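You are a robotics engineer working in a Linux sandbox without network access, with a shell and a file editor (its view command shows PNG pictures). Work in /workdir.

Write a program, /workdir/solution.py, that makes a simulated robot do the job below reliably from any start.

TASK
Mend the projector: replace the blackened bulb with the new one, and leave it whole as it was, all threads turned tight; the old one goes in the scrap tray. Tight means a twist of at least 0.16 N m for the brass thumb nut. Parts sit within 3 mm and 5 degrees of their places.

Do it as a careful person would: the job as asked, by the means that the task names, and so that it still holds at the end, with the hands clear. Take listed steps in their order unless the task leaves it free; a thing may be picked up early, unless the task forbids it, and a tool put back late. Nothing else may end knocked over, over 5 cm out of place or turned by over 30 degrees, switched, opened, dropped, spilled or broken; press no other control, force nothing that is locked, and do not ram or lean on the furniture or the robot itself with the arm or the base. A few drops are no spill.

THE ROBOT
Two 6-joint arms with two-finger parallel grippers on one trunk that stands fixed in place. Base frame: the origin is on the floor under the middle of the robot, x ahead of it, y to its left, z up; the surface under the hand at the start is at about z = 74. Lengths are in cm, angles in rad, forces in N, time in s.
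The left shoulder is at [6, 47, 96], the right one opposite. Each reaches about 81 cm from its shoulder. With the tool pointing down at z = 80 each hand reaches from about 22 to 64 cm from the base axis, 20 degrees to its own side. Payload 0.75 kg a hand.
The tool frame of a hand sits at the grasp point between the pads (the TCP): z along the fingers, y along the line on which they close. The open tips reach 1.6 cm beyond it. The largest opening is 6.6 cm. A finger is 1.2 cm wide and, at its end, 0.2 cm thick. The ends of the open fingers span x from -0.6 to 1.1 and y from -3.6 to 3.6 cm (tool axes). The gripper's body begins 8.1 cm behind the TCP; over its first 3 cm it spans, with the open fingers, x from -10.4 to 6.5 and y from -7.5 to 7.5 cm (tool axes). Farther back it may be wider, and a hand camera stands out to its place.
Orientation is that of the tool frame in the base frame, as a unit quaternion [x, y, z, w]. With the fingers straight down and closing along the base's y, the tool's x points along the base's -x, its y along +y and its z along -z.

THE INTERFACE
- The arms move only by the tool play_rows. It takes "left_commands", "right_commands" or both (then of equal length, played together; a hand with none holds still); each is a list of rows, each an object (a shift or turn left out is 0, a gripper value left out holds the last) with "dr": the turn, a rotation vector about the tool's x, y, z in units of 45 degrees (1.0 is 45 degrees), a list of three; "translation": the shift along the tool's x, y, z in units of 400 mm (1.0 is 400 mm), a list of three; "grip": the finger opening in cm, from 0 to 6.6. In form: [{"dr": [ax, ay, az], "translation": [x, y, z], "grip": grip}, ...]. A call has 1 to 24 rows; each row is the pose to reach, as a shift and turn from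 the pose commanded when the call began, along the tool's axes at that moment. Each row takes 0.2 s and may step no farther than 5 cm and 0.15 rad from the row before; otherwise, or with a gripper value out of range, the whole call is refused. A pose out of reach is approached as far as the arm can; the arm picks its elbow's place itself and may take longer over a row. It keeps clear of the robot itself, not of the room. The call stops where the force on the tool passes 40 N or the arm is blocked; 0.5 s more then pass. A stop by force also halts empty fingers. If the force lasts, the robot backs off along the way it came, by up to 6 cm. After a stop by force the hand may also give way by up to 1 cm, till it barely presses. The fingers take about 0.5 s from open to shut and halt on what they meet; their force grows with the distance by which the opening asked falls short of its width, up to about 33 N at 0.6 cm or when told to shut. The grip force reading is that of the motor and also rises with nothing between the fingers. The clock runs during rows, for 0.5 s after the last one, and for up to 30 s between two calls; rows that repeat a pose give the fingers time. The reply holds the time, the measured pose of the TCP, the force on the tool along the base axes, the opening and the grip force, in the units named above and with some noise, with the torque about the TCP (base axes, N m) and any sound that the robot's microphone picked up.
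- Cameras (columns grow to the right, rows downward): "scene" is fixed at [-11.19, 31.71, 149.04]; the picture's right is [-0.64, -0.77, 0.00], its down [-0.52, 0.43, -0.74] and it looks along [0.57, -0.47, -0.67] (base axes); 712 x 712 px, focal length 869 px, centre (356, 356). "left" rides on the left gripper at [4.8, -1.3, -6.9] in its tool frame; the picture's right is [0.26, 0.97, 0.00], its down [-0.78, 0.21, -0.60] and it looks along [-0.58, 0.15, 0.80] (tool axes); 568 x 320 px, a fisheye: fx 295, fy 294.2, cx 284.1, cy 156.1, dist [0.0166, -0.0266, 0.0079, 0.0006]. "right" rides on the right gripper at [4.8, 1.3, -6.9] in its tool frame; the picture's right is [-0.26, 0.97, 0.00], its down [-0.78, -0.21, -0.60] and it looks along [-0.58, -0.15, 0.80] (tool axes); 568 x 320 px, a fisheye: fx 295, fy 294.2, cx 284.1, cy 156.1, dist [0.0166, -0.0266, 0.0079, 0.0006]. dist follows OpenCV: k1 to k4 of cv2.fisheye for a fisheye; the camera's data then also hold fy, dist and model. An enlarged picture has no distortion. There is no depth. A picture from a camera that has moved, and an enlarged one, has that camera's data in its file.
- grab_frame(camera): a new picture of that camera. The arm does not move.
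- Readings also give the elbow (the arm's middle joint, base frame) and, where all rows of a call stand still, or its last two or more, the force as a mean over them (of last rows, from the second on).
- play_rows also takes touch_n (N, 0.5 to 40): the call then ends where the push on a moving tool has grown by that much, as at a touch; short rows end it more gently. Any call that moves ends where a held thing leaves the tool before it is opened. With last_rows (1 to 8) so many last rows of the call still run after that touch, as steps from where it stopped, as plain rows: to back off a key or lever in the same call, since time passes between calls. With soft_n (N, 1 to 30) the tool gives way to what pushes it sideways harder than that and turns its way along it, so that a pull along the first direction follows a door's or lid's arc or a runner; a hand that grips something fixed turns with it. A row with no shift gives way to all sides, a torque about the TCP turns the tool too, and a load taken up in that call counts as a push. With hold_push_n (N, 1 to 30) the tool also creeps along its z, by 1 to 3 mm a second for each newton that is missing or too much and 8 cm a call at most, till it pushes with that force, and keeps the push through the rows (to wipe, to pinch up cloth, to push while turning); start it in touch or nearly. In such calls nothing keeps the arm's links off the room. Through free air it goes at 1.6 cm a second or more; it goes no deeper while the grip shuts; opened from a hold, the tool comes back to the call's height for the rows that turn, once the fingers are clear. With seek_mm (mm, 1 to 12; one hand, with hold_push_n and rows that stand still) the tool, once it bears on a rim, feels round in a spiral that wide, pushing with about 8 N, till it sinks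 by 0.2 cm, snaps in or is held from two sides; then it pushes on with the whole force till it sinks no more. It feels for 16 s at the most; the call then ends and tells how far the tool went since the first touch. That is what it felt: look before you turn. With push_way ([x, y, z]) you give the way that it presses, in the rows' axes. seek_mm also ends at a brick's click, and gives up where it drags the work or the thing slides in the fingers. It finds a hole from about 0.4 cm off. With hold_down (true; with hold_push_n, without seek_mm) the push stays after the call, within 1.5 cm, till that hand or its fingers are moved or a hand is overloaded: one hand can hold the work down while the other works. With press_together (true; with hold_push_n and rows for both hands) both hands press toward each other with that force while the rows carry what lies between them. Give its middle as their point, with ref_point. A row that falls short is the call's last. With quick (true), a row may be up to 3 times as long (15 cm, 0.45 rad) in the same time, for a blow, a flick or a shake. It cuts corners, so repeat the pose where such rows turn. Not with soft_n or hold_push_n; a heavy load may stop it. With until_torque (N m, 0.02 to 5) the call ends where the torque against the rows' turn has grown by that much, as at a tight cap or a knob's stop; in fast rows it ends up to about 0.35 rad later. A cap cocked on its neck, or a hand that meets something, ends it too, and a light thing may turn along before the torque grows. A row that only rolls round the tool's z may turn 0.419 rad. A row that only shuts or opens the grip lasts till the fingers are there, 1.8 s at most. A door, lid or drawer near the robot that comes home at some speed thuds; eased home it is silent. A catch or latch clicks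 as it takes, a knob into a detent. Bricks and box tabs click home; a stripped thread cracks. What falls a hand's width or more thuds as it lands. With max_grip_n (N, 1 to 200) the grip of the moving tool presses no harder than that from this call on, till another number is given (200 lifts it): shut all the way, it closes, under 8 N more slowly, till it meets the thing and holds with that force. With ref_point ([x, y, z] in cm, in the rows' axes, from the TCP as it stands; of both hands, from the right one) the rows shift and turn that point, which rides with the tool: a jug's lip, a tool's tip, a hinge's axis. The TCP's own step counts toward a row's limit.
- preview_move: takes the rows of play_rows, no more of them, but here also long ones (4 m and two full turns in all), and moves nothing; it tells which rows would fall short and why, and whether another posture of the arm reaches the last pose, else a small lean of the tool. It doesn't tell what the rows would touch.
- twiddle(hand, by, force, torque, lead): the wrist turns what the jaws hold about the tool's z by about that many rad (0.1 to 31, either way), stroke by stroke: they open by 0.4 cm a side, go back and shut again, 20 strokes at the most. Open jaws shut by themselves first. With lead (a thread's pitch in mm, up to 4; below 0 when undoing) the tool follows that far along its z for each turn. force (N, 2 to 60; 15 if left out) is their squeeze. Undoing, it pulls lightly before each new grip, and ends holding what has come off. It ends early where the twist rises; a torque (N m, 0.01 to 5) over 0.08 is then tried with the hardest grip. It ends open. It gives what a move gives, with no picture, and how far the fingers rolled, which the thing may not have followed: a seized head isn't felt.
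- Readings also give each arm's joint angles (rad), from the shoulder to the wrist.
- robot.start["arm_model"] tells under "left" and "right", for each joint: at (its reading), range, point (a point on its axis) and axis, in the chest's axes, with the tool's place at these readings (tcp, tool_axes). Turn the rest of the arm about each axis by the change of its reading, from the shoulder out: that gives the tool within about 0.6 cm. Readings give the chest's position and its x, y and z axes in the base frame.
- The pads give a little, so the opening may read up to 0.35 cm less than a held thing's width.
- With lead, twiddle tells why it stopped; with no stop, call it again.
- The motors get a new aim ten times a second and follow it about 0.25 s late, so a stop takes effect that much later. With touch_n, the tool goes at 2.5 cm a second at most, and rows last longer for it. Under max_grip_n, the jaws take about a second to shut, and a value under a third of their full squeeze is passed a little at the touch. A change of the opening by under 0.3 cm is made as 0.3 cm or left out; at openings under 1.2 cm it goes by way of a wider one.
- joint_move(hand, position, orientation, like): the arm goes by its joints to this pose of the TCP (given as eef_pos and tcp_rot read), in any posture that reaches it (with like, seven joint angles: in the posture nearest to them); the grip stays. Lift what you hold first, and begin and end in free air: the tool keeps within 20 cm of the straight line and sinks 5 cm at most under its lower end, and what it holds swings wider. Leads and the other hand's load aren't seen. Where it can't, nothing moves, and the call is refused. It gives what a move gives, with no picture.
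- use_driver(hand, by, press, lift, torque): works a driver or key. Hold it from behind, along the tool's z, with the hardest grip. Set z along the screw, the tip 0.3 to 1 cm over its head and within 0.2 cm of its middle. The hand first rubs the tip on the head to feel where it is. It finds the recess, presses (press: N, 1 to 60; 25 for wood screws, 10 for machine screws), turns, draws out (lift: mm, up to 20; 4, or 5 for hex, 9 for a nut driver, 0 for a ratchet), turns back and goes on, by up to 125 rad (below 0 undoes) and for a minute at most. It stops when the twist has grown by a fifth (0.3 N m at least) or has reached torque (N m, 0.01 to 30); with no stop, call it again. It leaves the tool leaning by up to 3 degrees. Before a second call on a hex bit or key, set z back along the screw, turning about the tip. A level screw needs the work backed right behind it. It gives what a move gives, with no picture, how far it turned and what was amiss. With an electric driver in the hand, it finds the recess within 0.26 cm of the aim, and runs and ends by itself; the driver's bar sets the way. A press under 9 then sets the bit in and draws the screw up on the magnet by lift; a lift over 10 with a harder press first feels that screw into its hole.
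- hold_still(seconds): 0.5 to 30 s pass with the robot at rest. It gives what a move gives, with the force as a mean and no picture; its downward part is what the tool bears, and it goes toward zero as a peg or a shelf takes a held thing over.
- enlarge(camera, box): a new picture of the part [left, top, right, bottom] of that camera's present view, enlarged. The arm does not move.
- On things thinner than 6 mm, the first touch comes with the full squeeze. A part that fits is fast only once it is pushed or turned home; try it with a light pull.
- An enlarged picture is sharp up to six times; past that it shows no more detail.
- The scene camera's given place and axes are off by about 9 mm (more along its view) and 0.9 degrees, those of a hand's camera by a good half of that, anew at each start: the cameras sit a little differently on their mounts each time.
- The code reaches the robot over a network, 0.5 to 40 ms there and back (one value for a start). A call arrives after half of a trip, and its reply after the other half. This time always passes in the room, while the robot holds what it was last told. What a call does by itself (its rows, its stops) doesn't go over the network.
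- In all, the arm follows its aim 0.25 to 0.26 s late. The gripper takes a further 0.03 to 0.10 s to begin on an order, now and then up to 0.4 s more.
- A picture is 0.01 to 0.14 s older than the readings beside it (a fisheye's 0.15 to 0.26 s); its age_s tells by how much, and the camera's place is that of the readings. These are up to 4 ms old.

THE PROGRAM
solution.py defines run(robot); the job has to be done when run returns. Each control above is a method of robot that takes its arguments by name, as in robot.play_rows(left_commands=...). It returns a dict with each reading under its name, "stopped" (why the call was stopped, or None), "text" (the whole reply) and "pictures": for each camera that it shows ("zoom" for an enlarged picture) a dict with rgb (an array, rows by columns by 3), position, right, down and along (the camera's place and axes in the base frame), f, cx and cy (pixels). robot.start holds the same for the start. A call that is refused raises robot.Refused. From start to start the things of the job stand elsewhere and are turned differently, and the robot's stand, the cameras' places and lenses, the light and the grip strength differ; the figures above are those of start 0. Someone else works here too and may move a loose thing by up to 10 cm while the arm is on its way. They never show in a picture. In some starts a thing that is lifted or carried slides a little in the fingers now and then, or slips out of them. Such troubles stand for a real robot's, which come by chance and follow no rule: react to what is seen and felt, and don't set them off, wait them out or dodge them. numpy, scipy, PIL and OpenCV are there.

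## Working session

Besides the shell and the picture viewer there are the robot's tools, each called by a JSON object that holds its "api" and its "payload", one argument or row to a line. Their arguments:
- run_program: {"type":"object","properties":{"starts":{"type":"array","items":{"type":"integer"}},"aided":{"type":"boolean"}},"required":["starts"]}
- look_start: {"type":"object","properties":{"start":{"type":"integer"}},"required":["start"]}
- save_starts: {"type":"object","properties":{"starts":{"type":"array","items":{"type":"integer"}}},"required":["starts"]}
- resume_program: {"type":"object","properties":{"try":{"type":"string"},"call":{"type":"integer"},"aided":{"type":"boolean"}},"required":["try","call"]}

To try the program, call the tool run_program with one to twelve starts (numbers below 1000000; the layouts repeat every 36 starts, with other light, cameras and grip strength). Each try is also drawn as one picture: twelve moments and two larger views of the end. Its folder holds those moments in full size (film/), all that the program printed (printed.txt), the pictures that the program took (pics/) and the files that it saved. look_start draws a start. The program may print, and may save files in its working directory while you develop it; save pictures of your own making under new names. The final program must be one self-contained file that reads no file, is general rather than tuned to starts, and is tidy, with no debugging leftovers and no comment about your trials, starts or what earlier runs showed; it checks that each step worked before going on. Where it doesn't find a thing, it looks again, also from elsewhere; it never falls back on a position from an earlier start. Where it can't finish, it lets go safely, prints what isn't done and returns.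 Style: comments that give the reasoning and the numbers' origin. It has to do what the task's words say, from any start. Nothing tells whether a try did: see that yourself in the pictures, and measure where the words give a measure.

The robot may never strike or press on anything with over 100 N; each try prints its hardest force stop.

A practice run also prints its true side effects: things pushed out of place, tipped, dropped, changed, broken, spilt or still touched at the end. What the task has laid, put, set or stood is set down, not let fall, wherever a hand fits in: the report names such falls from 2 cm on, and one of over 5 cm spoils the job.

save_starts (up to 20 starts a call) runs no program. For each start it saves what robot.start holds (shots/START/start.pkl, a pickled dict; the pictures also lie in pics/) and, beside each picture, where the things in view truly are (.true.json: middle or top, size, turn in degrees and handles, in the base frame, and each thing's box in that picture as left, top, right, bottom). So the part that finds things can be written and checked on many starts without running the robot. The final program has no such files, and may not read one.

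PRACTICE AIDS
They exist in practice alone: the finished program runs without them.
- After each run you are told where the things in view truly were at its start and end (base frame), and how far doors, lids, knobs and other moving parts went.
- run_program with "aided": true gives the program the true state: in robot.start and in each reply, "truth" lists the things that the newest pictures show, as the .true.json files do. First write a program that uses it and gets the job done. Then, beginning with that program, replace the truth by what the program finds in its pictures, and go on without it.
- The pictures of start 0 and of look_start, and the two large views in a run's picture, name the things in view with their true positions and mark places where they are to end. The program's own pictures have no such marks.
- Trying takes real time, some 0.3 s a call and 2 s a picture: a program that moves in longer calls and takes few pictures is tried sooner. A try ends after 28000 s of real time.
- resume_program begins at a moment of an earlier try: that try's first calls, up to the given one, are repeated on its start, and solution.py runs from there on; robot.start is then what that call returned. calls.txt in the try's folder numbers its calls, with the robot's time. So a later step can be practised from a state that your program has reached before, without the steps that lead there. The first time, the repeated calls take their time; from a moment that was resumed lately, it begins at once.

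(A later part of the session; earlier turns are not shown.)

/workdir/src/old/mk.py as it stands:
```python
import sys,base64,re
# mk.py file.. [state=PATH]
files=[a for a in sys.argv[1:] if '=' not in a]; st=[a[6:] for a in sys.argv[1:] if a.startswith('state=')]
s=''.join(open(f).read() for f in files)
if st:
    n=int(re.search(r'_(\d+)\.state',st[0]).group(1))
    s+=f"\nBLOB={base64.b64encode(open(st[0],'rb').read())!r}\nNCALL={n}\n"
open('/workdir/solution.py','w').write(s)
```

```bash
cd /workdir && cat src/c_things.py src/mk.py src/z_dev.py
```

```text
# ------------------------------------------------------------------ the things

TABLE, BOARD = 74.0, 75.0  # heights of the table and of the lap board on it
BOARD_SPAN = (-9.5, 9.5, -22.6, 39.4)
SOCKET = shift(0, 4.3, 0)  # in the projector's frame, whose origin is the stud's foot, on the lamp plate
FURNITURE = [box(-40, 60, -70, 90, 60, TABLE), box(*BOARD_SPAN, TABLE, BOARD),
             box(-2.5, 2.5, -12.2, -7.2, BOARD, 76.8)]  # the last is the wooden block
# The leaflet, 26.5 cm high, stands anywhere behind this plane, which leans back by 20 degrees as it does.
LEAFLET = placed(pose(turn(EY * 20 * DEG), (0, 0, TABLE)), [box(0, 40, -60, 60, -1, 28.5)])
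STAND = box(-30, 19, -70, 70, 0, 83.5)  # the robot's own, in the base frame


def floor_under(x, y):
    x0, x1, y0, y1 = BOARD_SPAN
    return BOARD if x0 < x < x1 and y0 < y < y1 else TABLE


def louvre_edges():
    """Six slots of 4 x 0.3 cm, 0.8 apart. Their short ends count double, as they alone tell x."""
    parts = []
    for y, s in itertools.product(2.4 + 0.8 * np.arange(6), (-1, 1)):
        parts.append(line((-2, y + 0.15 * s, 0), (2, y + 0.15 * s, 0), 0.45, s * EY, LIGHT))
        parts += [line((2 * s, y - 0.15, 0), (2 * s, y + 0.15, 0), 0.3, s * EX, LIGHT, 0.1)] * 2
    return np.vstack(parts)


COVER_TOP = np.vstack([louvre_edges(), box_outline(-2.9, 2.9, -2, 7.6, 0, 0, EZ, ANY, 0.45), circle(0.43, 0, LIGHT)])


def projector_edges(eye):
    over = apply(inv(SOCKET), eye)
    socket = np.vstack([cylinder_outline(1.75, 0, 0.5, over, -LIGHT), circle(0.8, 1.5, LIGHT, 0.25)])
    return np.vstack([box_outline(-4.8, 4.8, -3, 22.7, -5, -0.6, eye, WARM, 0.9, bevel=0.6, trim=0.8),
                      box_outline(-2.5, 2.5, -1.6, 7.05, -0.6, 0, eye, ANY, 0.6), moved(SOCKET, socket),
                      flanks(0.3, 3, 10, eye, ANY, 0.5)])


def nut_edges(eye):
    return cylinder_outline(1.3, 0, 1.5, eye, -YELLOW, 0.2)


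def glass_edges(eye):
    top = circle(2.15, 0, ANY)
    return np.vstack([cylinder_outline(2.15, -8.6, 0, eye, -GREEN), top[facing(top, eye)], circle(0.68, 0, ANY, 0.25)])


def bulb_edges(eye, is_new):
    """Brass base and collar, glass and round tip. The new bulb is greyer than wood and board and has
    a mirror for a tip; the old one is dark all over."""
    centre, sight = EZ * 2.5, unit(eye - EZ * 2.5)
    u = unit(np.cross(sight, EZ + 1e-3))
    a = np.linspace(0, 2 * np.pi, 20, endpoint=False)[:, None]
    out = np.cos(a) * u + np.sin(a) * np.cross(sight, u)
    dip = 1.2 / np.linalg.norm(eye - centre)  # seen from near, a ball's outline lies toward the eye
    dome = samples(centre + 1.2 * (out * np.sqrt(1 - dip ** 2) + dip * sight), np.cross(sight, out), out, ANY if is_new else LIGHT)
    seams = np.vstack([circle(1.12, -1.85, -YELLOW, 0.3, 10)] + [circle(1.2, 2.0, ANY, 0.4, 10)] * is_new)
    return np.vstack([flanks(0.72, -3.7, -2.4, eye, -YELLOW, 0.2), rim(0.7, -3.72, -1, eye, -YELLOW, 0.25),
                      flanks(1.06, -2.4, -1.85, eye, -YELLOW, 0.15), seams[facing(seams, eye)], dome[dome[:, 2] > 2.5],
                      flanks(1.21, -1.7, 2.0, eye, WARM if is_new else LIGHT, 0.25)])


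def tray_edges(eye):
    return box_outline(-3.75, 3.75, -5.75, 5.75, 0, 2.2, eye, -RED, 0.5, trim=0.9)


class Thing:
    """A rigid thing. It stands by itself, sits on the projector or is held by an arm (its parent)."""

    def __init__(self, name, parts, edges, gap, foot=0.0, symmetry=0, seat=None, lift=0.0, squeeze=0):
        self.name, self.parts, self.edges = name, parts, edges
        self.gap = gap  # about half the width of its finest marks
        self.foot = foot  # how far its origin lies above what it stands on
        self.symmetry = symmetry  # the turn after which it looks the same again; 0 if round
        self.seat, self.lift = seat, lift  # its pose on the projector, and how far it must rise to come free
        self.squeeze = squeeze  # N
        # The spread of its pose at rest; what is left of an arm's faults makes it seem tilted and raised.
        self.spread = np.array([0.4 * DEG, 0.4 * DEG, 5 * DEG, 0.5, 0.5, 0.15])
        self.points = np.vstack([fill(part, 1.0) for part in parts])
        self.parent, self.local, self.grasp = None, None, None
        self.lost = True  # it has to be searched for

    @property
    def T(self):
        return self.local if self.parent is None else self.parent.T @ self.local

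    def set(self, T, parent=None):
        self.parent, self.local, self.lost = parent, T if parent is None else inv(parent.T) @ T, False

    def resting(self, x, y, yaw):
        return yawed(yaw, (x, y, floor_under(x, y) + self.foot))

    def yaw(self, T):
        return heading(T[:3, 0])


class Bulb(Thing):
    """7.6 x 2.5 cm, with the origin in its middle and z toward the tip. It rests lying."""

    def __init__(self, name):
        parts = [cylinder(0.75, -3.8, -2.4), cylinder(1.1, -2.4, -1.85), cylinder(1.25, -1.85, 2.6), cylinder(0.75, 2.6, 3.55)]
        super().__init__(name, parts, lambda eye: bulb_edges(eye, "new" in name), gap=0.3, foot=1.25, symmetry=2 * np.pi,
                         seat=SOCKET @ shift(0, 0, 4.1), lift=3.0, squeeze=20)

    @staticmethod
    def lying(x, y, floor, yaw, rise=0.0):
        """With the tip toward yaw and raised by the angle rise, just touching the floor."""
        height = max(radius * np.cos(rise) - z * np.sin(rise) for radius, z in ((0.75, -3.8), (1.25, -1.85), (1.25, 2.55)))
        return pose(turn(EZ * yaw) @ turn(EY * (np.pi / 2 - rise)), (x, y, floor + height))

    def resting(self, x, y, yaw):
        # With its middle just beyond the board's long edge, it slopes from that edge down to the table.
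        outward, beyond = np.sign(x) * np.cos(yaw), abs(x) - BOARD_SPAN[1]
        slope = np.arcsin((BOARD - TABLE) / (2.5 + beyond / abs(outward))) if 0.2 < beyond < 3 * abs(outward) else 0
        return self.lying(x, y, floor_under(x - 0.2 * np.sign(x), y), yaw, -np.sign(outward) * slope)

    def yaw(self, T):
        return heading(T[:3, 2])


def make_things():
    body = [box(-4.8, 4.8, -3, 22.7, -5, -1.2), box(-4.3, 4.3, -2.5, 22.2, -1.2, -0.6),  # the base, rounded on top
            box(-2.5, 2.5, -1.6, 7.05, -0.6, 0), cylinder(0.3, 0, 10.2),  # lamp plate and stud
            *placed(SOCKET, [cylinder(1.75, 0, 0.5), cylinder(1.25, 0.5, 1.5)]),
            box(-3.2, 3.2, 9.8, 18, -0.6, 8), box(-6.5, 6.5, 13.3, 14.7, 2, 8.2), box(-2.4, 2.4, 18, 22.7, 2, 7)]  # the optics
    projector = Thing("projector", body, projector_edges, gap=0.4, foot=5.0, symmetry=2 * np.pi)
    # The cover's origin is its hole, the glass's the middle of its top, the nut's and the tray's that of their feet.
    cover = Thing("cover", [box(-2.9, 2.9, -2, 7.6, -9.8, 0)], lambda eye: COVER_TOP, gap=0.15, foot=9.8, symmetry=2 * np.pi,
                  seat=shift(0, 0, 9.2), lift=11.8, squeeze=25)
    nut = Thing("nut", [cylinder(1.3, 0, 1.5)], nut_edges, gap=0.3, seat=cover.seat, lift=2.2, squeeze=12)
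    glass = Thing("heat glass", [cylinder(2.15, -8.6, 0)], glass_edges, gap=0.4, foot=8.6,
                  seat=SOCKET @ shift(0, 0, 8.6), lift=9.2, squeeze=14)
    walls = [box(-3.75, 3.75, s * 5.5 - 0.25, s * 5.5 + 0.25, 0, 2.2) for s in (-1, 1)]
    walls += [box(s * 3.5 - 0.25, s * 3.5 + 0.25, -5.75, 5.75, 0, 2.2) for s in (-1, 1)]
    tray = Thing("tray", walls + [box(-3.75, 3.75, -5.75, 5.75, 0, 0.4)], tray_edges, gap=0.45, symmetry=np.pi)
    return projector, cover, nut, glass, Bulb("old bulb"), Bulb("new bulb"), tray
import sys,base64,re
# mk.py [extra files] [state=PATH] [UNTIL=n] [ATTEMPTS=n] [final]
args=sys.argv[1:]
files=[f'/workdir/src/{f}.py' for f in ('a_geo','b_arm','c_things','d_room','e_job','f_job')+(() if 'final' in args else ('z_dev',))]+[a for a in args if a.endswith('.py')]
s=''.join(open(f).read() for f in files)
for a in args:
    if a.startswith('state='):
        n=int(re.search(r'_(\d+)\.state',a).group(1)); s+=f"\nBLOB={base64.b64encode(open(a[6:],'rb').read())!r}\nNCALL={n}\n"
    elif '=' in a: s+=a+'\n'
compile(s,'solution.py','exec'); open('/workdir/solution.py','w').write(s)


# ---- development only
import pickle, time as _time, copyreg, traceback
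np.set_printoptions(precision=2, suppress=True, linewidth=200)
LOG = []; OFFSET = [0]; JOB = [None]; TRUTH = {}
def say(*a):
    with open('trace.txt', 'a') as f: print(f'[{len(LOG) + OFFSET[0]} {JOB[0].link.reading["time_s"] if JOB[0] and JOB[0].link.reading else 0:.0f}s]', *a, file=f)
_call = Link.call
def _logged(self, name, **kw):
    r = _call(self, name, **kw)
    d = dict(r); d['pictures'] = {c: {k: v for k, v in p.items() if k != 'rgb'} for c, p in r.get('pictures', {}).items()}
    d['est'] = {a.side: dict(T=a.T, q=a.q.copy(), mount=a.mount.copy(), width=a.width, aim=a.aim.copy()) for a in self.arms}
    d['extra'] = []
    if d['pictures']: d['things'] = [(t.name, None if t.local is None else t.T, getattr(t.parent, 'name', None) or getattr(t.parent, 'side', None)) for t in JOB[0].things]
    LOG.append((name, kw, d))
    for t in r.get('truth') or []:
        if 'centre' in t: TRUTH[t['name']] = (t, len(LOG))
    if r.get('stopped'): say('STOP', name, r['stopped'])
    for l in r['text'].splitlines():
        if l.startswith('heard'): say(l)
    return r
Link.call = _logged
NAMES = {'projector': ('projector', (0, 9.8, 2.6)), 'cover': ('louvred cover', (0, 2.8, -4.9)), 'nut': ('brass thumb nut', (0, 0, .75)), 'heat glass': ('green heat glass', (0, 0, -4.3)),
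         'old bulb': ('blackened bulb', (0, 0, 0)), 'new bulb': ('new bulb', (0, 0, 0)), 'tray': ('scrap tray', (0, 0, 1.1))}
def vs_truth(th, T=None):
    n, c = NAMES[th.name]; T = th.T if T is None else T
    if n not in TRUTH or TRUTH[n][1] < len(LOG) or not hasattr(JOB[0], 'origin'): return ''
    t = TRUTH[n][0]; p = np.array(t['centre']) - JOB[0].origin
    return f"TRUE {p} y{t['yaw']:.0f} t{t['tilt']} err {apply(T, c) - p}"
def brief(T): return f"{T[:3, 3]} rot {rotvec(T[:3, :3]) / DEG}"
def wrap(cls, name, after):
    f = getattr(cls, name)
    def g(self, *a, **k):
        t = _time.process_time(); r = f(self, *a, **k); after(self, r, _time.process_time() - t, *a, **k); return r
    setattr(cls, name, g)
def _note(th, fit, tag):
    for e in LOG[::-1]:
        if e[2]['pictures']: e[2]['extra'].append((th.name, fit.T, fit.good, fit.shown, fit.score, tag)); break
def _match(self, fit, dt, th, view, start, half, sigma):
    _note(th, fit, 'match'); say(' match', th.name, 'OK' if fit.sure else 'NO', fit.good, fit.shown, f'{fit.score:.2f}', 'd', between(start, fit.T)[3:], between(start, fit.T)[:3] / DEG, vs_truth(th, fit.T))
wrap(Room, 'match', _match)
_fit = Room.fit; LAST = [None]
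def _fit2(self, th, *a, **k):
    fit = _fit(self, th, *a, **k); LAST[0] = max([fit] + ([LAST[0]] if LAST[0] else []), key=lambda f: f.good * f.score); return fit
Room.fit = _fit2
_sl = Room.sight_load
def _sight_load(self, arm):
    th = self.load(arm); before = th.local; LAST[0] = None; r = _sl(self, arm); fit = LAST[0]; _note(th, fit, 'load'); d = between(before, th.local)
    say(' load', th.name, 'OK' if r else 'NO', fit.good, fit.shown, f'{fit.score:.2f}', 'd', d[3:], d[:3] / DEG, 'w', arm.width, vs_truth(th)); return r
Room.sight_load = _sight_load
wrap(Room, 'sight', lambda s, r, dt, view, th, half: th.parent and say(' seated', th.name, th.local[:3, 3] - th.seat[:3, 3], vs_truth(th)))
wrap(Room, 'search', lambda s, r, dt, view, th, c: say('search', th.name, r, c, f'{dt:.1f}s', brief(th.T) if r else ''))
wrap(Room, 'place_camera', lambda s, r, dt, view, half: say('camera', f'{dt:.1f}s', r and (r.good, r.shown, between(view.T, r.T)[3:], between(view.T, r.T)[:3] / DEG)))
wrap(Room, 'calibrate', lambda s, r, dt, arm, half: say('calibrated', arm.side, r, arm.faults / DEG, arm.base[:3, 3], 'resid', [np.linalg.norm(between(f.T, arm.true(q) @ arm.mount)[3:]).round(2).item() for q, f, _ in arm.sightings]))
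wrap(Arm, 'measure_mount', lambda s, r, dt: say('mount', s.side, r, s.mount[:3, 3]))
wrap(Room, 'travel', lambda s, r, dt, arm, T: say('travel', arm.side, T[:3, 3], 'q', arm.q, 'err', between(T, arm.T)[3:], f'{dt:.1f}s'))
wrap(Arm, 'advance', lambda s, r, dt, T, step=0.3: say(' advance', s.side, T[:3, 3], f'short {r:.2f}', 'F', s.force, 'err', between(T, s.T)[3:]))
wrap(Arm, 'push', lambda s, r, dt, force, **k: say(' push', s.side, force, 'at', s.T[:3, 3], 'F', s.force, 'w', s.width))
wrap(Arm, 'spin', lambda s, r, dt, reading, *a, **k: say(' spun', s.side, f'{s.q[5]:.3f} lag {s.aim[5] - s.q[5]:.3f}', 'F', s.force, 'M', s.torque, 'w', s.width))
wrap(Handler, 'pinch', lambda s, r, dt, arm, th, g, sq: say('pinch', th.name, arm.width, 'pad in thing', apply(inv(th.T) @ arm.T, PAD)))
wrap(Handler, 'plan', lambda s, r, dt, th, *a: say('plan', th.name, f'{r.cost:.1f} {dt:.1f}s', r.arm and (r.arm.side, f'lean {angle_between(r.grasp.T[:3, 2], -EZ) / DEG:.0f}', apply(r.grasp.T, PAD))))
def dump(): pickle.dump(LOG, open('log.pkl', 'wb'))
def save_state(name, obj):
    link = obj.link
    robot, reading, link.robot, link.reading = link.robot, link.reading, None, None
    import io, zlib
    class P(pickle.Pickler):
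        def reducer_override(self, o):
            if isinstance(o, (Grasp, Plan)): return (type(o), tuple(o))
            if isinstance(o, Thing): return (copyreg._reconstructor, (type(o), object, None), {k: v for k, v in o.__dict__.items() if k in ('name', 'parent', 'local', 'grasp', 'lost')})
            if globals().get(type(o).__name__) is type(o) and not isinstance(o, type): return (copyreg._reconstructor, (type(o), object, None), o.__dict__)
            return NotImplemented
        def persistent_id(self, o):
            if isinstance(o, type) and globals().get(o.__name__) is o: return o.__name__
            if isinstance(o, np.ndarray) and o.size > 50000: return (o.shape, o.dtype.str)
    f = io.BytesIO(); P(f).dump(obj); open(f'{name}_{len(LOG) + OFFSET[0]}.state', 'wb').write(zlib.compress(f.getvalue()))
    link.robot, link.reading = robot, reading
def load_state(robot, blob, n):
    import io, zlib, base64
    class U(pickle.Unpickler):
        def persistent_load(self, p): return globals()[p] if isinstance(p, str) else np.zeros(p[0], p[1])
    job = U(io.BytesIO(zlib.decompress(base64.b64decode(blob)))).load()
    for t, fresh in zip(job.things, make_things()):
        for k, v in fresh.__dict__.items(): t.__dict__.setdefault(k, v)
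    job.link.robot = robot; job.link.reading = robot.start; OFFSET[0] = n
    return job
def run(robot):
    job = JOB[0] = load_state(robot, BLOB, NCALL) if 'BLOB' in globals() else Job(robot)
    for t in robot.start.get('truth') or []:
        if 'nut' in t['name'] and 'centre' in t and not hasattr(job, 'origin'): job.origin = np.array(t['centre']) * [1, 1, 0]
    try:
        for i, (name, step) in enumerate(job.steps()):
            if i < getattr(job, 'next_step', 0): continue
            if i >= globals().get('UNTIL', 99): break
            job.next_step = i; save_state(f's{i}', job); say('=====', i, name); dump()
            for attempt in range(globals().get('ATTEMPTS', 3)):
                try: step(); break
                except Trouble as e:
                    say('TROUBLE', e); print('trouble', name, e); job.recover()
            else: return
        job.next_step = i; save_state(f's{i}', job)
    except Exception: say(traceback.format_exc()); raise
    finally: dump()
```

```bash
cd /workdir && sed -n 1,160p src/b_arm.py
```

```text
# ------------------------------------------------------------------ the arms

JOINTS = [0, 1, 3, 4, 5, 6]  # the third of the seven readings is a fixed joint
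# Friction lets a joint rest this far (rad) either side of its aim; the shoulder's band lies
# off centre because of gravity. These are first guesses, relearnt at every move in free air.
PLAY = np.array([0.002, 0.011, 0.007, 0.003, 0.004, 0.004])
DROOP = np.array([0.0, -0.008, 0.002, 0.002, -0.002, 0.0])
STIFFNESS = np.array([43, 265, 227, 10.4, 37, 10.4]) * 100  # N cm/rad: torque reading against lag
STRAIGHT_ELBOW = 0.62  # the elbow reads 0.2 when straight, and wanders unless it is bent by some 24 degrees
STRAIGHT_WRIST = 0.3
WRIST = np.array([0, 0, -20.0])  # where the last three axes meet, in the tool frame
# The fingers' inner faces recede, so they grip with their tips, which span x from -0.07 to 0.93.
PAD = np.array([0.43, 0, 1.5])
OPEN = 6.6


def finger_edges(width):
    """The outline of both fingers in the tool frame, triangulated from pictures at several openings."""
    parts = []
    for s in (-1, 1):
        y = width / 2 - 0.009
        near, far = (0.928, s * y, 1.6), (-0.071, s * y, 1.59)
        parts += [line(near, far, 0.1, EZ, LIGHT, 0.1),
                  line(far, (-1.637, s * (y + 0.436), -2.91), 0.22, -EX, LIGHT),
                  line((0.928, s * (y + 0.165), 1.6), (1.433, s * (y + 1.282), -0.9), 0.13, (1, s, 0.5), LIGHT, 0.1)]
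    return np.vstack(parts)


def finger_points():
    """Points on the +y finger, from cross-sections: z, the span in x, and that in y from the tip's inner edge."""
    sections = np.array([(1.6, -0.07, 0.93, 0, 0.2), (-0.9, -0.95, 1.45, 0.25, 1.3), (-2.6, -1.55, 2.2, 0.3, 2.2),
                         (-4.0, -2.1, 3.1, 0.4, 3.4), (-7.5, -3.0, 3.1, 0.4, 4.2)])
    points = []
    for z in (1.6, 1.1, 0.6, 0, -0.9, -1.8, -2.6, -4, -5.2, -6.4, -7.5):
        x0, x1, y0, y1 = (np.interp(-z, -sections[:, 0], column) for column in sections[:, 1:].T)
        points += [(x, y, z) for x in np.linspace(x0, x1, 3) for y in (y0, y1)]
    return np.array(points)


def finger_pair(width):
    finger = FINGER + (0, width / 2, 0)
    return np.vstack([finger, finger * (1, -1, 1)])


FINGER = finger_points()
# Balls round the rail, the motor and the bracket that stands out to -x.
BODY_BALL = 1.8
BODY = np.vstack([fill(part, 2.2) for part in (box(-2.2, 2.2, -5.4, 5.4, -9.1, -8.9), box(-2.2, 2.2, -1.5, 1.5, -15, -11.5),
                                               box(-9.4, -5, -1.2, 1.2, -12.9, -10.6))])


class Arm:
    """One arm, addressed by the true pose of its tool in the world frame.

    The joints' zeros are off by up to 6 degrees and the camera sits up to 1 cm off its given
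    place, so both are measured: the camera against its own fingers, the joints against the cover.
    """

    def __init__(self, link, side):
        self.link, self.side = link, side
        start = link.robot.start
        model = start["arm_model"][side]
        chest = np.array([0, 0, round(start["chest position"][2])])
        self.q0 = np.array(model["at"])[JOINTS]
        self.limits = np.array(model["range"])[JOINTS] + [0.1, -0.1]
        self.limits[2, 0], self.limits[4, 0] = STRAIGHT_ELBOW, STRAIGHT_WRIST
        self.points = np.array(model["point"])[JOINTS] + chest
        self.axes = unit(np.array(model["axis"])[JOINTS])
        self.tool0 = pose(nearest_rotation(np.array(model["tool_axes"]).T), np.array(model["tcp"]) + chest)
        # The tool's z is the last joint's axis; rounding in the model must not make a roll wobble.
        self.clockwise = np.sign(self.axes[5] @ self.tool0[:3, 2])  # the reading's way that tightens a nut
        self.axes[5], self.points[5] = self.tool0[:3, 2] * self.clockwise, self.tool0[:3, 3]
        self.lens = View(start["pictures"][side])
        self.mount = inv(self.tool0) @ self.lens.T  # the camera in the tool frame
        self.mount_prior = (self.mount, np.diag([0.01] * 3 + [0.6] * 3) ** 2)
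        self.mount_measured = False
        self.faults = np.zeros(9)  # six joint zeros, and the sag of shoulder, elbow and wrist
        self.base_prior = self.base = np.eye(4)  # the base frame in the world frame
        self.sightings = []
        self.read()
        self.aim = self.q.copy()  # the joints as last commanded
        self.band = np.stack([-PLAY, PLAY]) + DROOP  # aim minus reading at which a joint starts to move

    # Kinematics as the readings tell it.

    def chain(self, q):
        """The tool's pose, and the joints' axes and points, in the base frame."""
        M, axes, points = np.eye(4), [], []
        for axis, point, angle in zip(self.axes, self.points, q - self.q0):
            axes.append(M[:3, :3] @ axis)
            points.append(M[:3, :3] @ point + M[:3, 3])
            R = turn(axis * angle)
            M = M @ pose(R, point - R @ point)
        return M @ self.tool0, np.array(axes), np.array(points)

    def read(self):
        """The joints read in steps of 1.5 mrad; the finer tool position sharpens them."""
        r = self.link.reading
        q = np.array(r[self.side + "_joint angles"])[JOINTS]
        read = pose(Rotation.from_quat(r[self.side + "_tcp_rot"]).as_matrix(), r[self.side + "_eef_pos"])
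        T, axes, points = self.chain(q)
        w = np.array([1 / 0.001] * 3 + [1 / 0.012] * 3)
        J = np.vstack([axes.T, np.cross(axes, T[:3, 3] - points).T]) * w[:, None]
        self.q = q + np.linalg.solve(J.T @ J + np.eye(6) / 0.0006 ** 2, J.T @ (w * between(T, read)))
        self.width = r[self.side + "_gripper_width"]
        self.force = np.array(r[self.side + "_contact_force"])
        self.torque = np.array(r[self.side + "_wrist_torque"])

    # Kinematics as it truly is.

    def errors(self, q, faults=None):
        """True joint angles minus readings."""
        faults = self.faults if faults is None else faults
        # Gravity's moments on shoulder, elbow and wrist, as shares of those of a stretched arm.
        forearm = q[1] + q[2] - np.pi / 2
        hand = np.cos(forearm) * np.cos(q[4]) - np.sin(forearm) * np.sin(q[4]) * np.cos(q[3])
        wrist = np.cos(forearm) * np.cos(q[4]) * np.cos(q[3]) - np.sin(forearm) * np.sin(q[4])
        shoulder = 0.5 * (np.sin(q[1]) + np.cos(forearm)) + 0.1 * hand
        return faults[:6] + [0, faults[6] * shoulder, faults[7] * (np.cos(forearm) + 0.2 * hand), 0, faults[8] * wrist, 0]

    def true(self, q):
        return self.base @ self.chain(q + self.errors(q))[0]

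    @property
    def T(self):
        return self.true(self.q)

    @property
    def shoulder(self):
        return apply(self.base, self.points[1])

    def jacobian(self, q, point=(0, 0, 0)):
        """The turn of the tool and the shift of a point of it for each joint, in the world's axes."""
        T, axes, points = self.chain(q + self.errors(q))
        R = self.base[:3, :3]
        return np.vstack([R @ axes.T, R @ np.cross(axes, apply(T, point) - points).T])

    def solve(self, T, q):
        """The readings near q at which the tool truly is at T, or None."""
        q = q.copy()
        w = np.array([20.0] * 3 + [1.0] * 3)
        for _ in range(40):
            e = between(self.true(q), T) * w
            size = np.linalg.norm(e)
            if size < 2e-3:
                return q
            J = self.jacobian(q) * w[:, None]
            step = np.linalg.solve(J.T @ J + np.eye(6) * (0.01 + 0.3 * size), J.T @ e)
            q += step * min(1, 0.5 / (np.abs(step).max() + 1e-12))
            q[2] = max(q[2], 0.3)
        return None

    def posture(self, T):
        """The readings for T in closed form, with the elbow up and each joint clear of its limits, or None."""
        T = inv(self.base) @ T
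        shoulder, elbow, wrist = self.points[1], self.points[2], self.points[4]
        upper, fore, reach = elbow - shoulder, wrist - elbow, apply(T, WRIST) - shoulder
        a, b, c = np.linalg.norm([upper, fore, reach], axis=1)
```

```bash
cd /workdir && cat src/d_room.py
```

```text
# ------------------------------------------------------------------ the room

def grid(half, step):
    """Level shifts of up to half cm either way."""
    axis = np.arange(-round(half / step), round(half / step) + 1) * step
    return np.array(list(itertools.product(axis, axis, [0.0])))


def tinted(edges):
    return edges[edges[:, 9:].any(1)]


def thinned(edges, most):
    return edges[np.linspace(0, len(edges) - 1, min(most, len(edges))).astype(int)]


class Room:
    """What is known of the things and the arms: finds things in pictures and moves the arms among them."""

    def __init__(self, robot):
        self.link = Link(robot)
        self.arms = self.link.arms = [Arm(self.link, side) for side in ("left", "right")]
        self.things = make_things()
        self.projector, self.cover, self.nut, self.glass, self.old, self.new, self.tray = self.things
        self.projector.set(self.projector.resting(0, 0, 0))
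        for thing in (self.cover, self.nut, self.glass, self.old):
            thing.set(self.projector.T @ thing.seat, self.projector)
        self.leaflet_x = 11.5  # its foot leaves the board 2 cm of room
        self.pressing = None  # the arm that holds the projector down

    def other(self, arm):
        return self.arms[arm is self.arms[0]]

    def load(self, arm):
        return next((thing for thing in self.things if thing.parent is arm), None)

    def parts(self, skip=()):
        return FURNITURE + [part for thing in self.things if thing.local is not None and thing not in skip
                            for part in placed(thing.T, thing.parts)]

    def obstacles(self, *skip):
        return Solids(self.parts(skip) + placed(shift(self.leaflet_x), LEAFLET) + placed(self.arms[0].base, [STAND]))

    # Seeing.

    def look(self, arm, opening=None):
        """A picture from a hand, with the other arm masked. An empty hand first goes to the opening."""
        if opening and self.load(arm) is None and abs(arm.width - opening) > 0.3:
            arm.grip(opening)
        view, other = arm.look(), self.other(arm)
        centres, radii, _ = other.balls(other.q, other.width)
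        mask, ahead = view.mask.astype(np.uint8), apply(inv(view.T), centres)
        sizes = (radii + 0.7) * view.f[0] / np.linalg.norm(ahead, axis=1)
        for uv, size in zip(view.project(centres)[ahead[:, 2] > 0], sizes[ahead[:, 2] > 0]):
            cv2.circle(mask, (int(uv[0]), int(uv[1])), int(size), 1, -1)
        view.mask = mask > 0
        return view

    def visible(self, thing, T, eye):
        """The edge samples of a thing at T, and of all that sits on it, that nothing hides from the eye."""
        group = {thing: np.eye(4), **{t: t.local for t in self.things if t.parent is thing}}
        parts = self.parts(group) + [part for t, at in group.items() for part in placed(T @ at, t.parts)]
        # In its socket the blackened bulb does not stand out against the lamp plate.
        edges = np.vstack([moved(at, t.edges(apply(inv(T @ at), eye))) for t, at in group.items() if t is thing or t is not self.old])
        return edges[~Solids(parts).hide(apply(T, edges[:, :3]), eye)]

    def fit(self, thing, view, start, sigma, reach, frame=np.eye(4)):
        """Fits a thing whose edges are within reach cm of where start puts them; start and sigma are
        in the given frame. The fit is sure if most of what should show does, with the right tints."""
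        eye = view.T[:3, 3]
        pixels = view.f[0] / np.linalg.norm(eye - (frame @ start)[:3, 3])  # to the cm
        reach = max(3.0, reach * pixels)
        # The models hold to about half a millimetre.
        fit = fit_pose(lambda X: [(view, self.visible(thing, frame @ X, eye), lambda Y: inv(frame @ Y) @ view.T)],
                       start, sigma, (reach, 0.5 * reach + 1, 2), np.clip(0.07 * pixels, 1.1, 2.0))
        fit.T = frame @ fit.T
        edges = tinted(moved(fit.T, self.visible(thing, fit.T, eye)))
        edges = edges[view.shows(view.project(edges[:, :3]))]
        fit.score = contrast(view, edges, view.T, np.zeros((1, 3)), min(thing.gap, 3 / pixels))[0]
        fit.sure = fit.good >= 20 and fit.share > 0.5 and fit.score > 0.5
        return fit

    def match(self, thing, view, start, half, sigma):
        """Fits a thing that is within half cm of start, from the three likeliest places."""
        moves, eye, guesses = grid(half, 0.1), view.T[:3, 3], []
        fine = max(0.13, 1.8 * np.linalg.norm(eye - start[:3, 3]) / view.f[0])
        for yaw in np.array([0, -0.6, 0.6] if thing.symmetry else [0]) * sigma[2]:
            T = nudge(start, np.r_[EZ * yaw, 0, 0, 0])
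            edges = thinned(moved(T, self.visible(thing, T, eye)), 150)
            score = sum(contrast(view, edges, view.T, moves, gap) for gap in (fine, thing.gap))
            score -= 0.05 * np.linalg.norm(moves, axis=1)
            for _ in range(2):
                move = moves[score.argmax()]
                guesses.append((score.max(), shift(*move) @ T))
                score[np.linalg.norm(moves - move, axis=1) < 0.25] -= 2
        guesses.sort(key=lambda guess: -guess[0])
        return max((self.fit(thing, view, T, sigma, 0.15) for _, T in guesses[:3]), key=lambda fit: fit.good * fit.score)

    def levelled(self, thing, T):
        """The pose in which a thing that is about at T would rest; a bulb may lie in the tray."""
        T = thing.resting(T[0, 3], T[1, 3], thing.yaw(T))
        return shift(0, 0, 0.4) @ T if isinstance(thing, Bulb) and self.in_tray(T) else T

    def in_tray(self, T):
        return self.tray.local is not None and (np.abs(apply(inv(self.tray.T), T[:3, 3])[:2]) < (2.4, 4.4)).all()

    def sight(self, view, thing, half):
        """Places a thing anew from a picture, if it is within half cm of where it was. Tells whether it is."""
        if thing.parent is None:
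            fit = self.match(thing, view, self.levelled(thing, thing.T), half, thing.spread)
            if fit.sure:
                thing.set(fit.T)
            return fit.sure
        if not self.sight(view, self.projector, half):
            return False
        # What sits on the projector has a millimetre or so of play there.
        if thing is not self.old:
            fit = self.fit(thing, view, thing.T, np.array([0.3 * DEG, 0.3 * DEG, 1.5 * DEG, 0.08, 0.08, 0.1]), 0.15)
            if fit.sure:
                thing.set(fit.T, self.projector)
        return True

    def sight_load(self, arm):
        """Places what a hand holds anew from a picture. Tells whether it was seen there."""
        thing, view, tool = self.load(arm), self.look(arm), arm.T
        # The pads leave it free to swing about their line, and to slide, mostly downward.
        sigma = np.array([0.7 * DEG, 4 * DEG, 1.2 * DEG, 0.3, 0.06, 0.3])
        guesses = [inv(tool) @ shift(0, 0, -drop) @ thing.T for drop in np.arange(0, 2.1, 0.25)]
        fits = []
        for guess in guesses:
            fits.append(self.fit(thing, view, guess, sigma, 0.2, tool))
            if fits[0].sure and fits[0].share > 0.7:
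                break
        fit = max(fits, key=lambda fit: fit.good * fit.score)
        if fit.sure:
            thing.set(fit.T, arm)
        return fit.sure

    def sweep(self, thing, view, starts, half):
        """For each start, the best of the places within half cm, hidden or not, with its score; the best first."""
        moves, ranked = grid(half, 1.2 * thing.gap), []
        for T in starts:
            edges = thinned(tinted(moved(T, thing.edges(apply(inv(T), view.T[:3, 3])))), 37)
            if view.shows(view.project(edges[:, :3])).mean() > 0.2:
                score = contrast(view, edges, view.T, moves, thing.gap)
                ranked.append((score.max(), shift(*moves[score.argmax()]) @ T))
        return sorted(ranked, key=lambda entry: -entry[0])

    def search(self, view, thing, centre):
        """Looks for a thing at rest, turned any way, within 14 cm of a point. Tells whether it was found."""
        step = thing.gap / 0.4 * 18 * DEG
        yaws = np.arange(0, thing.symmetry, step) if thing.symmetry else [0]
        starts = [thing.resting(*(centre + tile)[:2], yaw) for tile in grid(12, 4) for yaw in yaws]
        fits = [self.match(thing, view, self.levelled(thing, T), 1.0, thing.spread * [1, 1, 2, 1, 1, 1])
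                for _, T in self.sweep(thing, view, starts, 2.0)[:6]]
        # Out of so many places a wrong one may fit by chance, so more is asked here.
        whole = len(thing.edges(np.array([20.0, 0, 20])))
        fits = [fit for fit in fits if fit.sure and fit.score > 0.65 and fit.good > 0.4 * whole]
        if fits:
            thing.set(max(fits, key=lambda fit: fit.score * fit.good).T)
            self.leaflet_x = max(self.leaflet_x, thing.T[0, 3] + 3.5)
        return bool(fits)

    def find(self, thing):
        """Looks for a loose thing round its last place, then all over the board, from several sides."""
        last = np.array([0, -10, BOARD]) if thing.local is None else np.r_[thing.T[:2, 3], BOARD]
        places = [np.array([x, y, BOARD]) for x in (-9, 9) for y in (-18, -6, 8, 21, 33)]
        for point in [last] + sorted(places, key=lambda p: np.linalg.norm(p - last)) + [last]:
            arms = sorted(self.arms, key=lambda arm: np.linalg.norm(arm.shoulder - point) + 10 * (self.load(arm) is not None))
            for swing in (0, 80 * DEG, -80 * DEG)[:3 if point is last else 1]:
                arm = next((arm for arm in arms if self.look_at(arm, point + EZ * thing.foot, 17, swing)), None)
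                if arm and self.search(self.look(arm, OPEN), thing, point):
                    return
        raise Trouble(f"the {thing.name} is nowhere to be seen")

    def vantage(self, arm, point, distance, yaw, sideways=0.0, room=2.5):
        """A pose that has the point distance cm ahead of the tool, in the part of the picture that the
        fingers leave free. The tool leans toward its shoulder as far as it must to get there."""
        home, load = heading(arm.shoulder - point), self.load(arm)
        solids, sights = self.obstacles(load), Solids(self.parts([load]))
        for lean in np.arange(0, 61, 6) * DEG:
            T = pose(tipped(home, lean) @ tipped(home + np.pi / 2, sideways) @ tool_down(yaw), point)
            T = T @ shift(0.43 * distance - 2, 0, -distance)
            q = arm.posture(T)
            if q is not None and arm.slack(q) > 0.1 and self.clearance(arm, q, arm.width, solids, load) > room:
                return None if sights.hide((point + 2.5 * EZ)[None], (T @ arm.mount)[:3, 3])[0] else T
        return None

    def look_at(self, arm, point, distance, swing=0.0):
        """Brings the camera to see a point, looking about away from the shoulder plus swing. Tells whether it can."""
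        for more in np.array([0, 40, -40, 80, -80, 130, -130]) * DEG:
            T = self.vantage(arm, point, distance, heading(point - arm.shoulder) + swing + more)
            if T is not None:
                self.rest(self.other(arm))
                self.travel(arm, T)
                return True
        return False

    # Calibration.

    def place_camera(self, view, half):
        """The camera's true pose from the cover's louvres, which are within half cm of where they should be."""
        cover = self.cover
        starts = [shift(*(tile + EZ * z)) @ cover.T @ shift(0, 4.4) @ yawed(a * DEG) @ shift(0, -4.4)
                  for tile in grid(half - 3, 6) for z in (-1.6, 0, 1.6) for a in (-7, 0, 7)]
        board = box_outline(*BOARD_SPAN, BOARD, BOARD, EZ * 100, ANY, 1.0)
        sights = Solids(self.parts())

        def fit(edges, T, tilt, reaches):
            return fit_pose(lambda X: [(view, edges[~sights.hide(edges[:, :3], X[:3, 3])], lambda Y: Y)],
                            T, [tilt] * 3 + [3] * 3, reaches)

        # The slots repeat, so the places one slot on either side are tried as well.
        slots, top = moved(cover.T, louvre_edges()), moved(cover.T, COVER_TOP)
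        guesses = [shift(0, dy) @ cover.T @ inv(T) @ view.T for _, T in self.sweep(cover, view, starts, 3)[:2] for dy in (0, -0.8, 0.8)]
        fits = [fit(top, fit(slots, T, 0.02, (2.5, 2)).T, 0.1, (3, 2, 1.5)) for T in guesses]
        best = max(fits, key=lambda f: f.good, default=Fit(view.T))
        return fit(np.vstack([top, board]), best.T, 0.1, (4, 3, 2, 1.5)) if best.good > 90 and best.share > 0.75 else None

    def calibrate(self, arm, half):
        """Learns an arm's faults from pictures of the cover in different postures. Tells whether it worked."""
        point = apply(self.cover.T, (0, 3, 0))
        ways = [(0, 0, 13), (65, 0, 10), (125, 25, 10), (-65, -25, 10), (-125, 0, 8), (0, 30, 8),
                (30, -30, 13), (-30, 10, 15), (95, -10, 13), (-95, 15, 13)]
        for swing, sideways, distance in ways:
            T = self.vantage(arm, point, distance, heading(point - arm.shoulder) + swing * DEG, sideways * DEG, 4.0)
            if T is None:
                continue
            self.travel(arm, T)
            if arm.mount_measured or arm.measure_mount():
                camera = self.place_camera(arm.look(), 3 if arm.sightings else half)
                if camera:
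                    arm.learn(camera)
            if len(arm.sightings) >= 6:
                break
        return len(arm.sightings) >= 4

    def survey(self):
        """Finds the projector with the left hand's camera and calibrates both arms on it."""
        left, right = self.arms
        # Nothing on the table is over 100.5 cm high, so these first moves need no map.
        right.move(self.rest_pose(right), 12)
        for x, y in ((43, 6), (43, 18), (43, -6), (35, 6), (51, 6)):
            # The world is first taken to lie where the hand is about to look.
            left.base = shift(-x, 3 - y)
            T = left.base @ pose(tipped(110 * DEG, 20 * DEG) @ tool_down(-45 * DEG), (x, y, 89.2)) @ shift(5, 0, -16)
            left.move(T, 12)
            camera = (left.mount_measured or left.measure_mount()) and self.place_camera(left.look(), 15)
            if camera:
                left.learn(camera)
                break
        else:
            raise Trouble("the projector is nowhere to be seen")
        if not self.calibrate(left, 3):
            raise Trouble("the left arm could not be calibrated")
        self.rest(left)
        right.base = shift(*left.base[:2, 3])
        if not self.calibrate(right, 9):
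            raise Trouble("the right arm could not be calibrated")

    # Moving.

    def clearance(self, arm, q, width, solids, load=None, other=None):
        """The least distance of an arm, with its load, from the solids, the other arm's balls and itself."""
        centres, radii, T = arm.balls(q, width)
        # The bracket can fold back onto the forearm.
        gaps = [(solids.distance(centres) - radii).min(), cdist(centres[radii == BODY_BALL], centres[-9:-3]).min() - 3.5]
        if load:
            gaps.append(solids.distance(apply(T @ load.local, load.points)).min())
        if other:
            gaps.append((cdist(centres, other[0]) - radii[:, None] - other[1]).min())
        return min(gaps)

    def travel(self, arm, T):
        """Goes to T by the joints, raising the shoulder on the way as far as needed to keep clear."""
        goal = arm.posture(T)
        goal = None if goal is None else arm.solve(T, goal)
        if goal is None:
            raise Trouble(f"the {arm.side} arm cannot reach {np.round(T[:3, 3], 1)}")
        other, load = self.other(arm), self.load(arm)
        scene = (arm.width, self.obstacles(load), load, other.balls(other.q, other.width))
        first, last = self.clearance(arm, arm.q, *scene), self.clearance(arm, goal, *scene)
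        up, options = -np.eye(6)[1], []
        for a, b in sorted(itertools.product((0, 0.1, 0.22, 0.4, 0.65), repeat=2), key=sum):
            postures, gone = arm.rows([arm.q, arm.q + a * up, goal + b * up, goal])
            # At speed the arm cuts corners by a centimetre or so; near the ends it is slow.
            needed = np.minimum(2.0, np.minimum(first + 0.2 * gone, last + 0.2 * (gone[-1] - gone)) - 0.25)
            options.append((min(self.clearance(arm, q, *scene) - need for q, need in zip(postures, needed)), postures))
            if options[-1][0] >= 0:
                break
        spare, postures = max(options, key=lambda option: option[0])
        if spare < -1.0:
            raise Trouble(f"the {arm.side} arm has no free way to {np.round(T[:3, 3], 1)}")
        arm.follow(postures)
        if np.abs(arm.q - goal).max() > 0.06:
            arm.aim = arm.q.copy()
            raise Trouble(f"the {arm.side} arm fell short of {np.round(T[:3, 3], 1)}")

    def rest_pose(self, arm):
        """In front of its own shoulder and above everything."""
        return arm.base @ pose(tool_down(), (27, 1.03 * arm.points[1, 1], 106))

    def rest(self, arm):
        if arm is not self.pressing and np.linalg.norm(arm.T[:3, 3] - self.rest_pose(arm)[:3, 3]) > 5:
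            self.travel(arm, self.rest_pose(arm))
```

```bash
cd /workdir && cat src/e_job.py
```

```text
# ------------------------------------------------------------------ handling

# A way to hold a thing: the tool's pose in its frame, its width between the pads, the opening
# to go round it with, and how far it reaches past the fingertips toward the hand.
Grasp = namedtuple("Grasp", "cost T width opening depth")
Plan = namedtuple("Plan", "cost arm grasp")
FIRM = 25  # N: the most that a push fit takes
HOVER = 2.5  # cm of air under the fingers or their load before they go down
CENTRED = -np.arctan2(PAD[0], PAD[2] - WRIST[2])  # the lean that puts the wrist right over the pads' middle


def pads_at(point, yaw=0.0, lean=0.0):
    """The tool's pose with the pads' middle at a point."""
    return pose(tool_down(yaw, lean), point) @ shift(*-PAD)


def from_above(point, width, opening, depth, leans, yaws=(0,)):
    """Grasps of an upright thing whose top is at the point. A lean helps only with reach, so it costs."""
    return [Grasp(2 * i / len(leans), pads_at(point - EZ * depth, yaw * DEG, CENTRED + lean * DEG), width, opening, depth)
            for i, lean in enumerate(leans) for yaw in yaws]


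def across_bulb(leans, places):
    """Grasps across a bulb, 3 mm behind the fingertips, at places (z, width) along it. Going
    down a little to one side lets a finger into a narrow gap; the bulb just rolls over to it."""
    return sorted((Grasp(abs(abs(lean) - 72) / 40 + abs(z - 0.3) / 2 + 3 * abs(side),
                         pads_at((0, side, z), 0, lean * DEG) @ shift(0, 0, 0.2), width, width + 1.0 - abs(side), 1.6)
                   for lean in leans for z, width in places for side in (0, -0.25, 0.25)), key=lambda grasp: grasp.cost)


ON_GLASS = [(0.3, 2.5), (1.5, 2.5), (-0.9, 2.5)]
GRASPS = {"nut": from_above(EZ * 1.5, 2.6, 4.2, 0.8, (0, -3, -6, 3, 6, -12)),
          "cover": from_above(EY * 2.8, 5.8, OPEN, 3.0, (0, -12, 12, -22, -32), (-90, 90)),
          "heat glass": from_above(EZ * 0, 4.3, 6.2, 3.0, (0, -10, 10, -20, 20, -30)),
          "standing bulb": from_above(EZ * 3.8, 2.5, 4.0, 2.4, (0, -5, -10, 5, 10, -18)),
          # With the camera on the side of the tip, it is on top and sees the socket when the bulb is stood up.
          "bulb to stand": across_bulb((50, 65, 78), ON_GLASS),
          "lying bulb": across_bulb([s * a for a in (60, 75, 90, 105, 120) for s in (1, -1)], ON_GLASS + [(2.3, 2.5), (-3.1, 1.5)])}


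def spins(options, step=10):
    """For (cost, pose) options of a round thing, all the poses in which it fills the same places."""
    turns = [yawed(angle * DEG) for angle in range(0, 360, step)]
    return [(cost, T @ spin) for cost, T in options for spin in turns]


def pinched(local):
    """Where a thing in the tool frame comes to lie when the fingers shut on it: midway, along the pads."""
    axis = local[:3, 2]
    T = shift(*PAD) @ pose(turn(np.cross(axis, unit(axis * [1, 0, 1])))) @ shift(*-PAD) @ local
    return shift(0, -T[1, 3]) @ T


class Handler(Room):
    """Plans and makes the moves that take a thing and put it somewhere else."""

    def spots(self, thing, wish):
        """Free places on the board, and on the table before it, each with a cost; the best first."""
        standing = Solids(self.parts([thing])[2:])
        options = []
        for x, y in itertools.product((-14, -6.5, -3, 0, 3, 6), np.arange(-18, 37, 3)):
            for yaw in np.arange(0, thing.symmetry, 45 * DEG) if thing.symmetry else [0]:
                T = thing.resting(x, y, yaw)
                T = shift(*(T[:3, 3] - apply(T, thing.points.mean(0)))[:2]) @ T
                points = apply(T, thing.points[::3])
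                low, high = points.min(0) - 0.6, points.max(0) + 0.6
                gap = standing.distance(points).min()
                if gap > 1.4 and floor_under(*low[:2]) == floor_under(*high[:2]) == floor_under(x, y):
                    options.append((0.08 * np.hypot(x - wish[0], y - wish[1]) + 2 / min(gap, 4), T))
        return sorted(options, key=lambda option: option[0])

    def strain(self, arm, T, width, solids, force=0):
        """A cost for a pose that grows as it nears an obstacle or a joint's limit, and with
        how far the soft joints give sideways under an upright force."""
        q = arm.posture(T) if T[2, 2] < 0 and solids.distance(apply(T, finger_pair(width)[::3])).min() > 0.1 else None
        other = self.pressing and self.pressing.balls(self.pressing.q, 0)
        gap = 0 if q is None else self.clearance(arm, q, width, solids, None, other)
        if gap <= 0.1:
            return np.inf
        J = arm.jacobian(q, PAD)[3:] if force else np.zeros((3, 6))
        return 0.5 / min(gap, 2.5) + 0.04 / (arm.slack(q) + 0.02) + np.linalg.norm(J[:2] @ (J[2] * force / STIFFNESS))

    def cheapest(self, arm, thing, options, grasp, lift, limit=np.inf):
        """Of a thing's poses, the one at which an arm best comes to it, holds it and lifts it; with the cost."""
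        solids, best = self.obstacles(thing), (limit, None)
        for cost, T in sorted(options, key=lambda option: option[0]):
            tool = T @ grasp.T
            force = FIRM if isinstance(thing, Bulb) and min(T[2, 2], -grasp.T[2, 2]) > 0.9 else 0
            for X, width, load in ((tool, grasp.opening, force), (shift(0, 0, lift) @ tool, grasp.width, 0),
                                   (tool @ shift(0, 0, -grasp.depth - HOVER), grasp.opening, 0)):
                if cost < best[0]:
                    cost += self.strain(arm, X, width, solids, load)
            if cost < best[0]:
                best = (cost, T)
        return best

    def plan(self, thing, grasps, goals=None, lift=HOVER):
        """The arm and the grasp that serve best both to take a thing and to put it at one of the goals,
        coming down by lift."""
        starts = [(0.0, thing.T)] if thing is self.cover else spins([(0.0, thing.T)])
        rise = thing.lift if thing.parent is self.projector else HOVER
        best = Plan(np.inf, None, None)
        for grasp, arm in itertools.product(grasps, [arm for arm in self.arms if arm is not self.pressing]):
            cost, start = self.cheapest(arm, thing, starts, grasp, rise, best.cost - grasp.cost)
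            if start is not None and goals is not None:
                held = grasp._replace(T=inv(pinched(inv(grasp.T))))
                put, goal = self.cheapest(arm, thing, goals, held, lift, best.cost - grasp.cost - cost)
                cost += np.inf if goal is None else put
            if start is not None and grasp.cost + cost < best.cost:
                best = Plan(grasp.cost + cost, arm, grasp._replace(T=inv(thing.T) @ start @ grasp.T))
        return best

    def way_stations(self, bulb, grasps, goals, lift):
        """Places to lay a bulb from which it can be brought to one of the goals."""
        ways = [(arm, grasp) for grasp in grasps[:3] for arm in self.arms
                if self.cheapest(arm, bulb, goals, grasp, lift)[1] is not None]
        stations = []
        for cost, T in self.spots(bulb, (-6, -4))[:160]:
            onward = [self.cheapest(arm, bulb, spins([(cost + grasp.cost, T)], 180), grasp, HOVER)[0] for arm, grasp in ways]
            stations.append((min(onward, default=np.inf), T))
        return sorted((station for station in stations if station[0] < np.inf), key=lambda station: station[0])[:24]

    def tray_places(self):
        """Places for a bulb along the tray's floor, which is 6.6 x 10.6 cm."""
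        x, y, z = self.tray.T[:3, 3]
        return [(abs(off) / 15, Bulb.lying(x, y, z + 0.4, self.tray.yaw(self.tray.T) + (side + off) * DEG))
                for side in (90, -90) for off in (0, -20, 20)]

    @staticmethod
    def sloping(places):
        """For a bulb that is held by its tip: the lying poses with that end raised. It then sinks by 1.6 cm at most."""
        return [(cost + rise / 8, Bulb.lying(T[0, 3], T[1, 3], T[2, 3] - 1.25, heading(T[:3, 2]), rise * DEG))
                for cost, T in places for rise in (18, 26, 34)]

    def approach(self, plan, thing):
        """Brings the open fingers round a thing, looking twice on the way."""
        _, arm, grasp = plan
        if arm is None:
            thing.lost = thing.parent is None
            raise Trouble(f"neither hand can get at the {thing.name}")
        self.rest(self.other(arm))
        self.travel(arm, thing.T @ grasp.T @ shift(0, 0, -grasp.depth - HOVER))
        planned, near = thing.T, grasp.T @ shift(0, 0, -grasp.depth - 0.6)
        if not self.sight(self.look(arm, OPEN), thing, 2.0):
            (thing.parent or thing).lost = True
            raise Trouble(f"the {thing.name} is not where it was")
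        if np.linalg.norm(between(planned, thing.T)[3:5]) > 1.3:
            raise Trouble(f"the {thing.name} is not quite where it was")
        arm.move(thing.T @ near)
        self.sight(self.look(arm, grasp.opening), thing, 0.4)
        arm.settle(thing.T @ near, across=0.07)
        short = arm.advance(thing.T @ grasp.T, 0.5)
        if short > 0.45:
            raise Trouble(f"the fingers met something {short:.1f} cm short of the {thing.name}")

    def pinch(self, arm, thing, grasp, squeeze):
        # The pads give by up to 0.35 cm; a bulb's collar may get between them instead of its base.
        width = arm.grip(0, squeeze)
        if not grasp.width - 0.45 < width < max(grasp.width + 0.15, 2.6):
            thing.lost = thing.parent is None
            raise Trouble(f"the fingers shut to {width:.1f} cm on the {thing.name}")
        thing.grasp = grasp

    def take(self, plan, thing):
        """Grips a thing and lifts it clear."""
        self.approach(plan, thing)
        self.pinch(plan.arm, thing, plan.grasp, thing.squeeze)
        self.lift(plan.arm, thing)

    def lift(self, arm, thing):
        """Raises a gripped thing clear of its place, going higher if it slides in the fingers."""
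        top = thing.T[2, 3] + (thing.lift if thing.parent is self.projector else HOVER)
        thing.parent, thing.local = arm, pinched(inv(arm.T) @ thing.T)
        for _ in range(2):
            if top - thing.T[2, 3] > 0.4:
                arm.move(shift(0, 0, top - thing.T[2, 3]) @ arm.T, 4.0, False)
                self.check_load(arm)

    def check_load(self, arm):
        thing = self.load(arm)
        if arm.width < thing.grasp.width - 0.7:
            thing.set(thing.T)
            thing.lost = True
            raise Trouble(f"the {thing.name} slipped out of the fingers")
        # The blackened bulb does not stand out against the black fingers.
        if thing is not self.old:
            self.sight_load(arm)

    def carry(self, arm, goals, lift):
        """Carries the load to lift cm above the best of the goals, and gives that goal."""
        thing = self.load(arm)
        _, goal = self.cheapest(arm, thing, goals, thing.grasp._replace(T=inv(thing.local)), lift)
        if goal is None:
            raise Trouble(f"the {arm.side} arm cannot bring the {thing.name} to its place")
        self.rest(self.other(arm))
        self.travel(arm, shift(0, 0, lift) @ goal @ inv(thing.local))
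        self.check_load(arm)
        return goal

    def let_go(self, arm, grasp):
        arm.grip(grasp.opening)
        arm.move(arm.T @ shift(0, 0, -grasp.depth - HOVER), 4.0, False)

    def set_down(self, arm, goal):
        """Lowers the load onto the floor at the goal, which it is above, and lets go."""
        thing = self.load(arm)
        arm.move(shift(0, 0, 1.5) @ goal @ inv(thing.local))
        short = arm.advance(shift(0, 0, -0.8) @ goal @ inv(thing.local)) - 0.8
        if short > 1.3:
            raise Trouble(f"something is under the {thing.name}")
        thing.set(self.levelled(thing, thing.T))
        self.let_go(arm, thing.grasp)
        thing.lost = not self.sight(self.look(arm, OPEN), thing, 2.0)

    def insert(self, arm, goal, leeway):
        """Lowers the load into its seat, a pose on the projector, trying a little to each side where
        it catches. It is in once it is within leeway cm of the seat's height."""
        thing = self.load(arm)
        ring = [np.array([np.cos(a), np.sin(a), 0]) for a in np.arange(12) * 30 * DEG]
        for offset in [np.zeros(3)] + [0.16 * way for way in ring[::2]] + [0.3 * way for way in ring[1::2]]:
            T = shift(*offset) @ self.projector.T @ goal @ inv(thing.local)
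            for height, step in ((1.9, 0.6), (-0.5, 0.25)):
                above = shift(0, 0, arm.T[2, 3] - T[2, 3]) @ T
                if above[2, 3] - T[2, 3] > height + 0.6:
                    arm.settle(above, thing.local[:3, 3])
                    if arm.advance(shift(0, 0, height) @ T, step) > 0.45:
                        break
            self.check_load(arm)
            if thing.T[2, 3] - (self.projector.T @ goal)[2, 3] < leeway:
                thing.set(thing.T, self.projector)
                return
            arm.move(shift(0, 0, 0.9) @ arm.T, 2.0, False)
        raise Trouble(f"the {thing.name} does not go into its seat")
```

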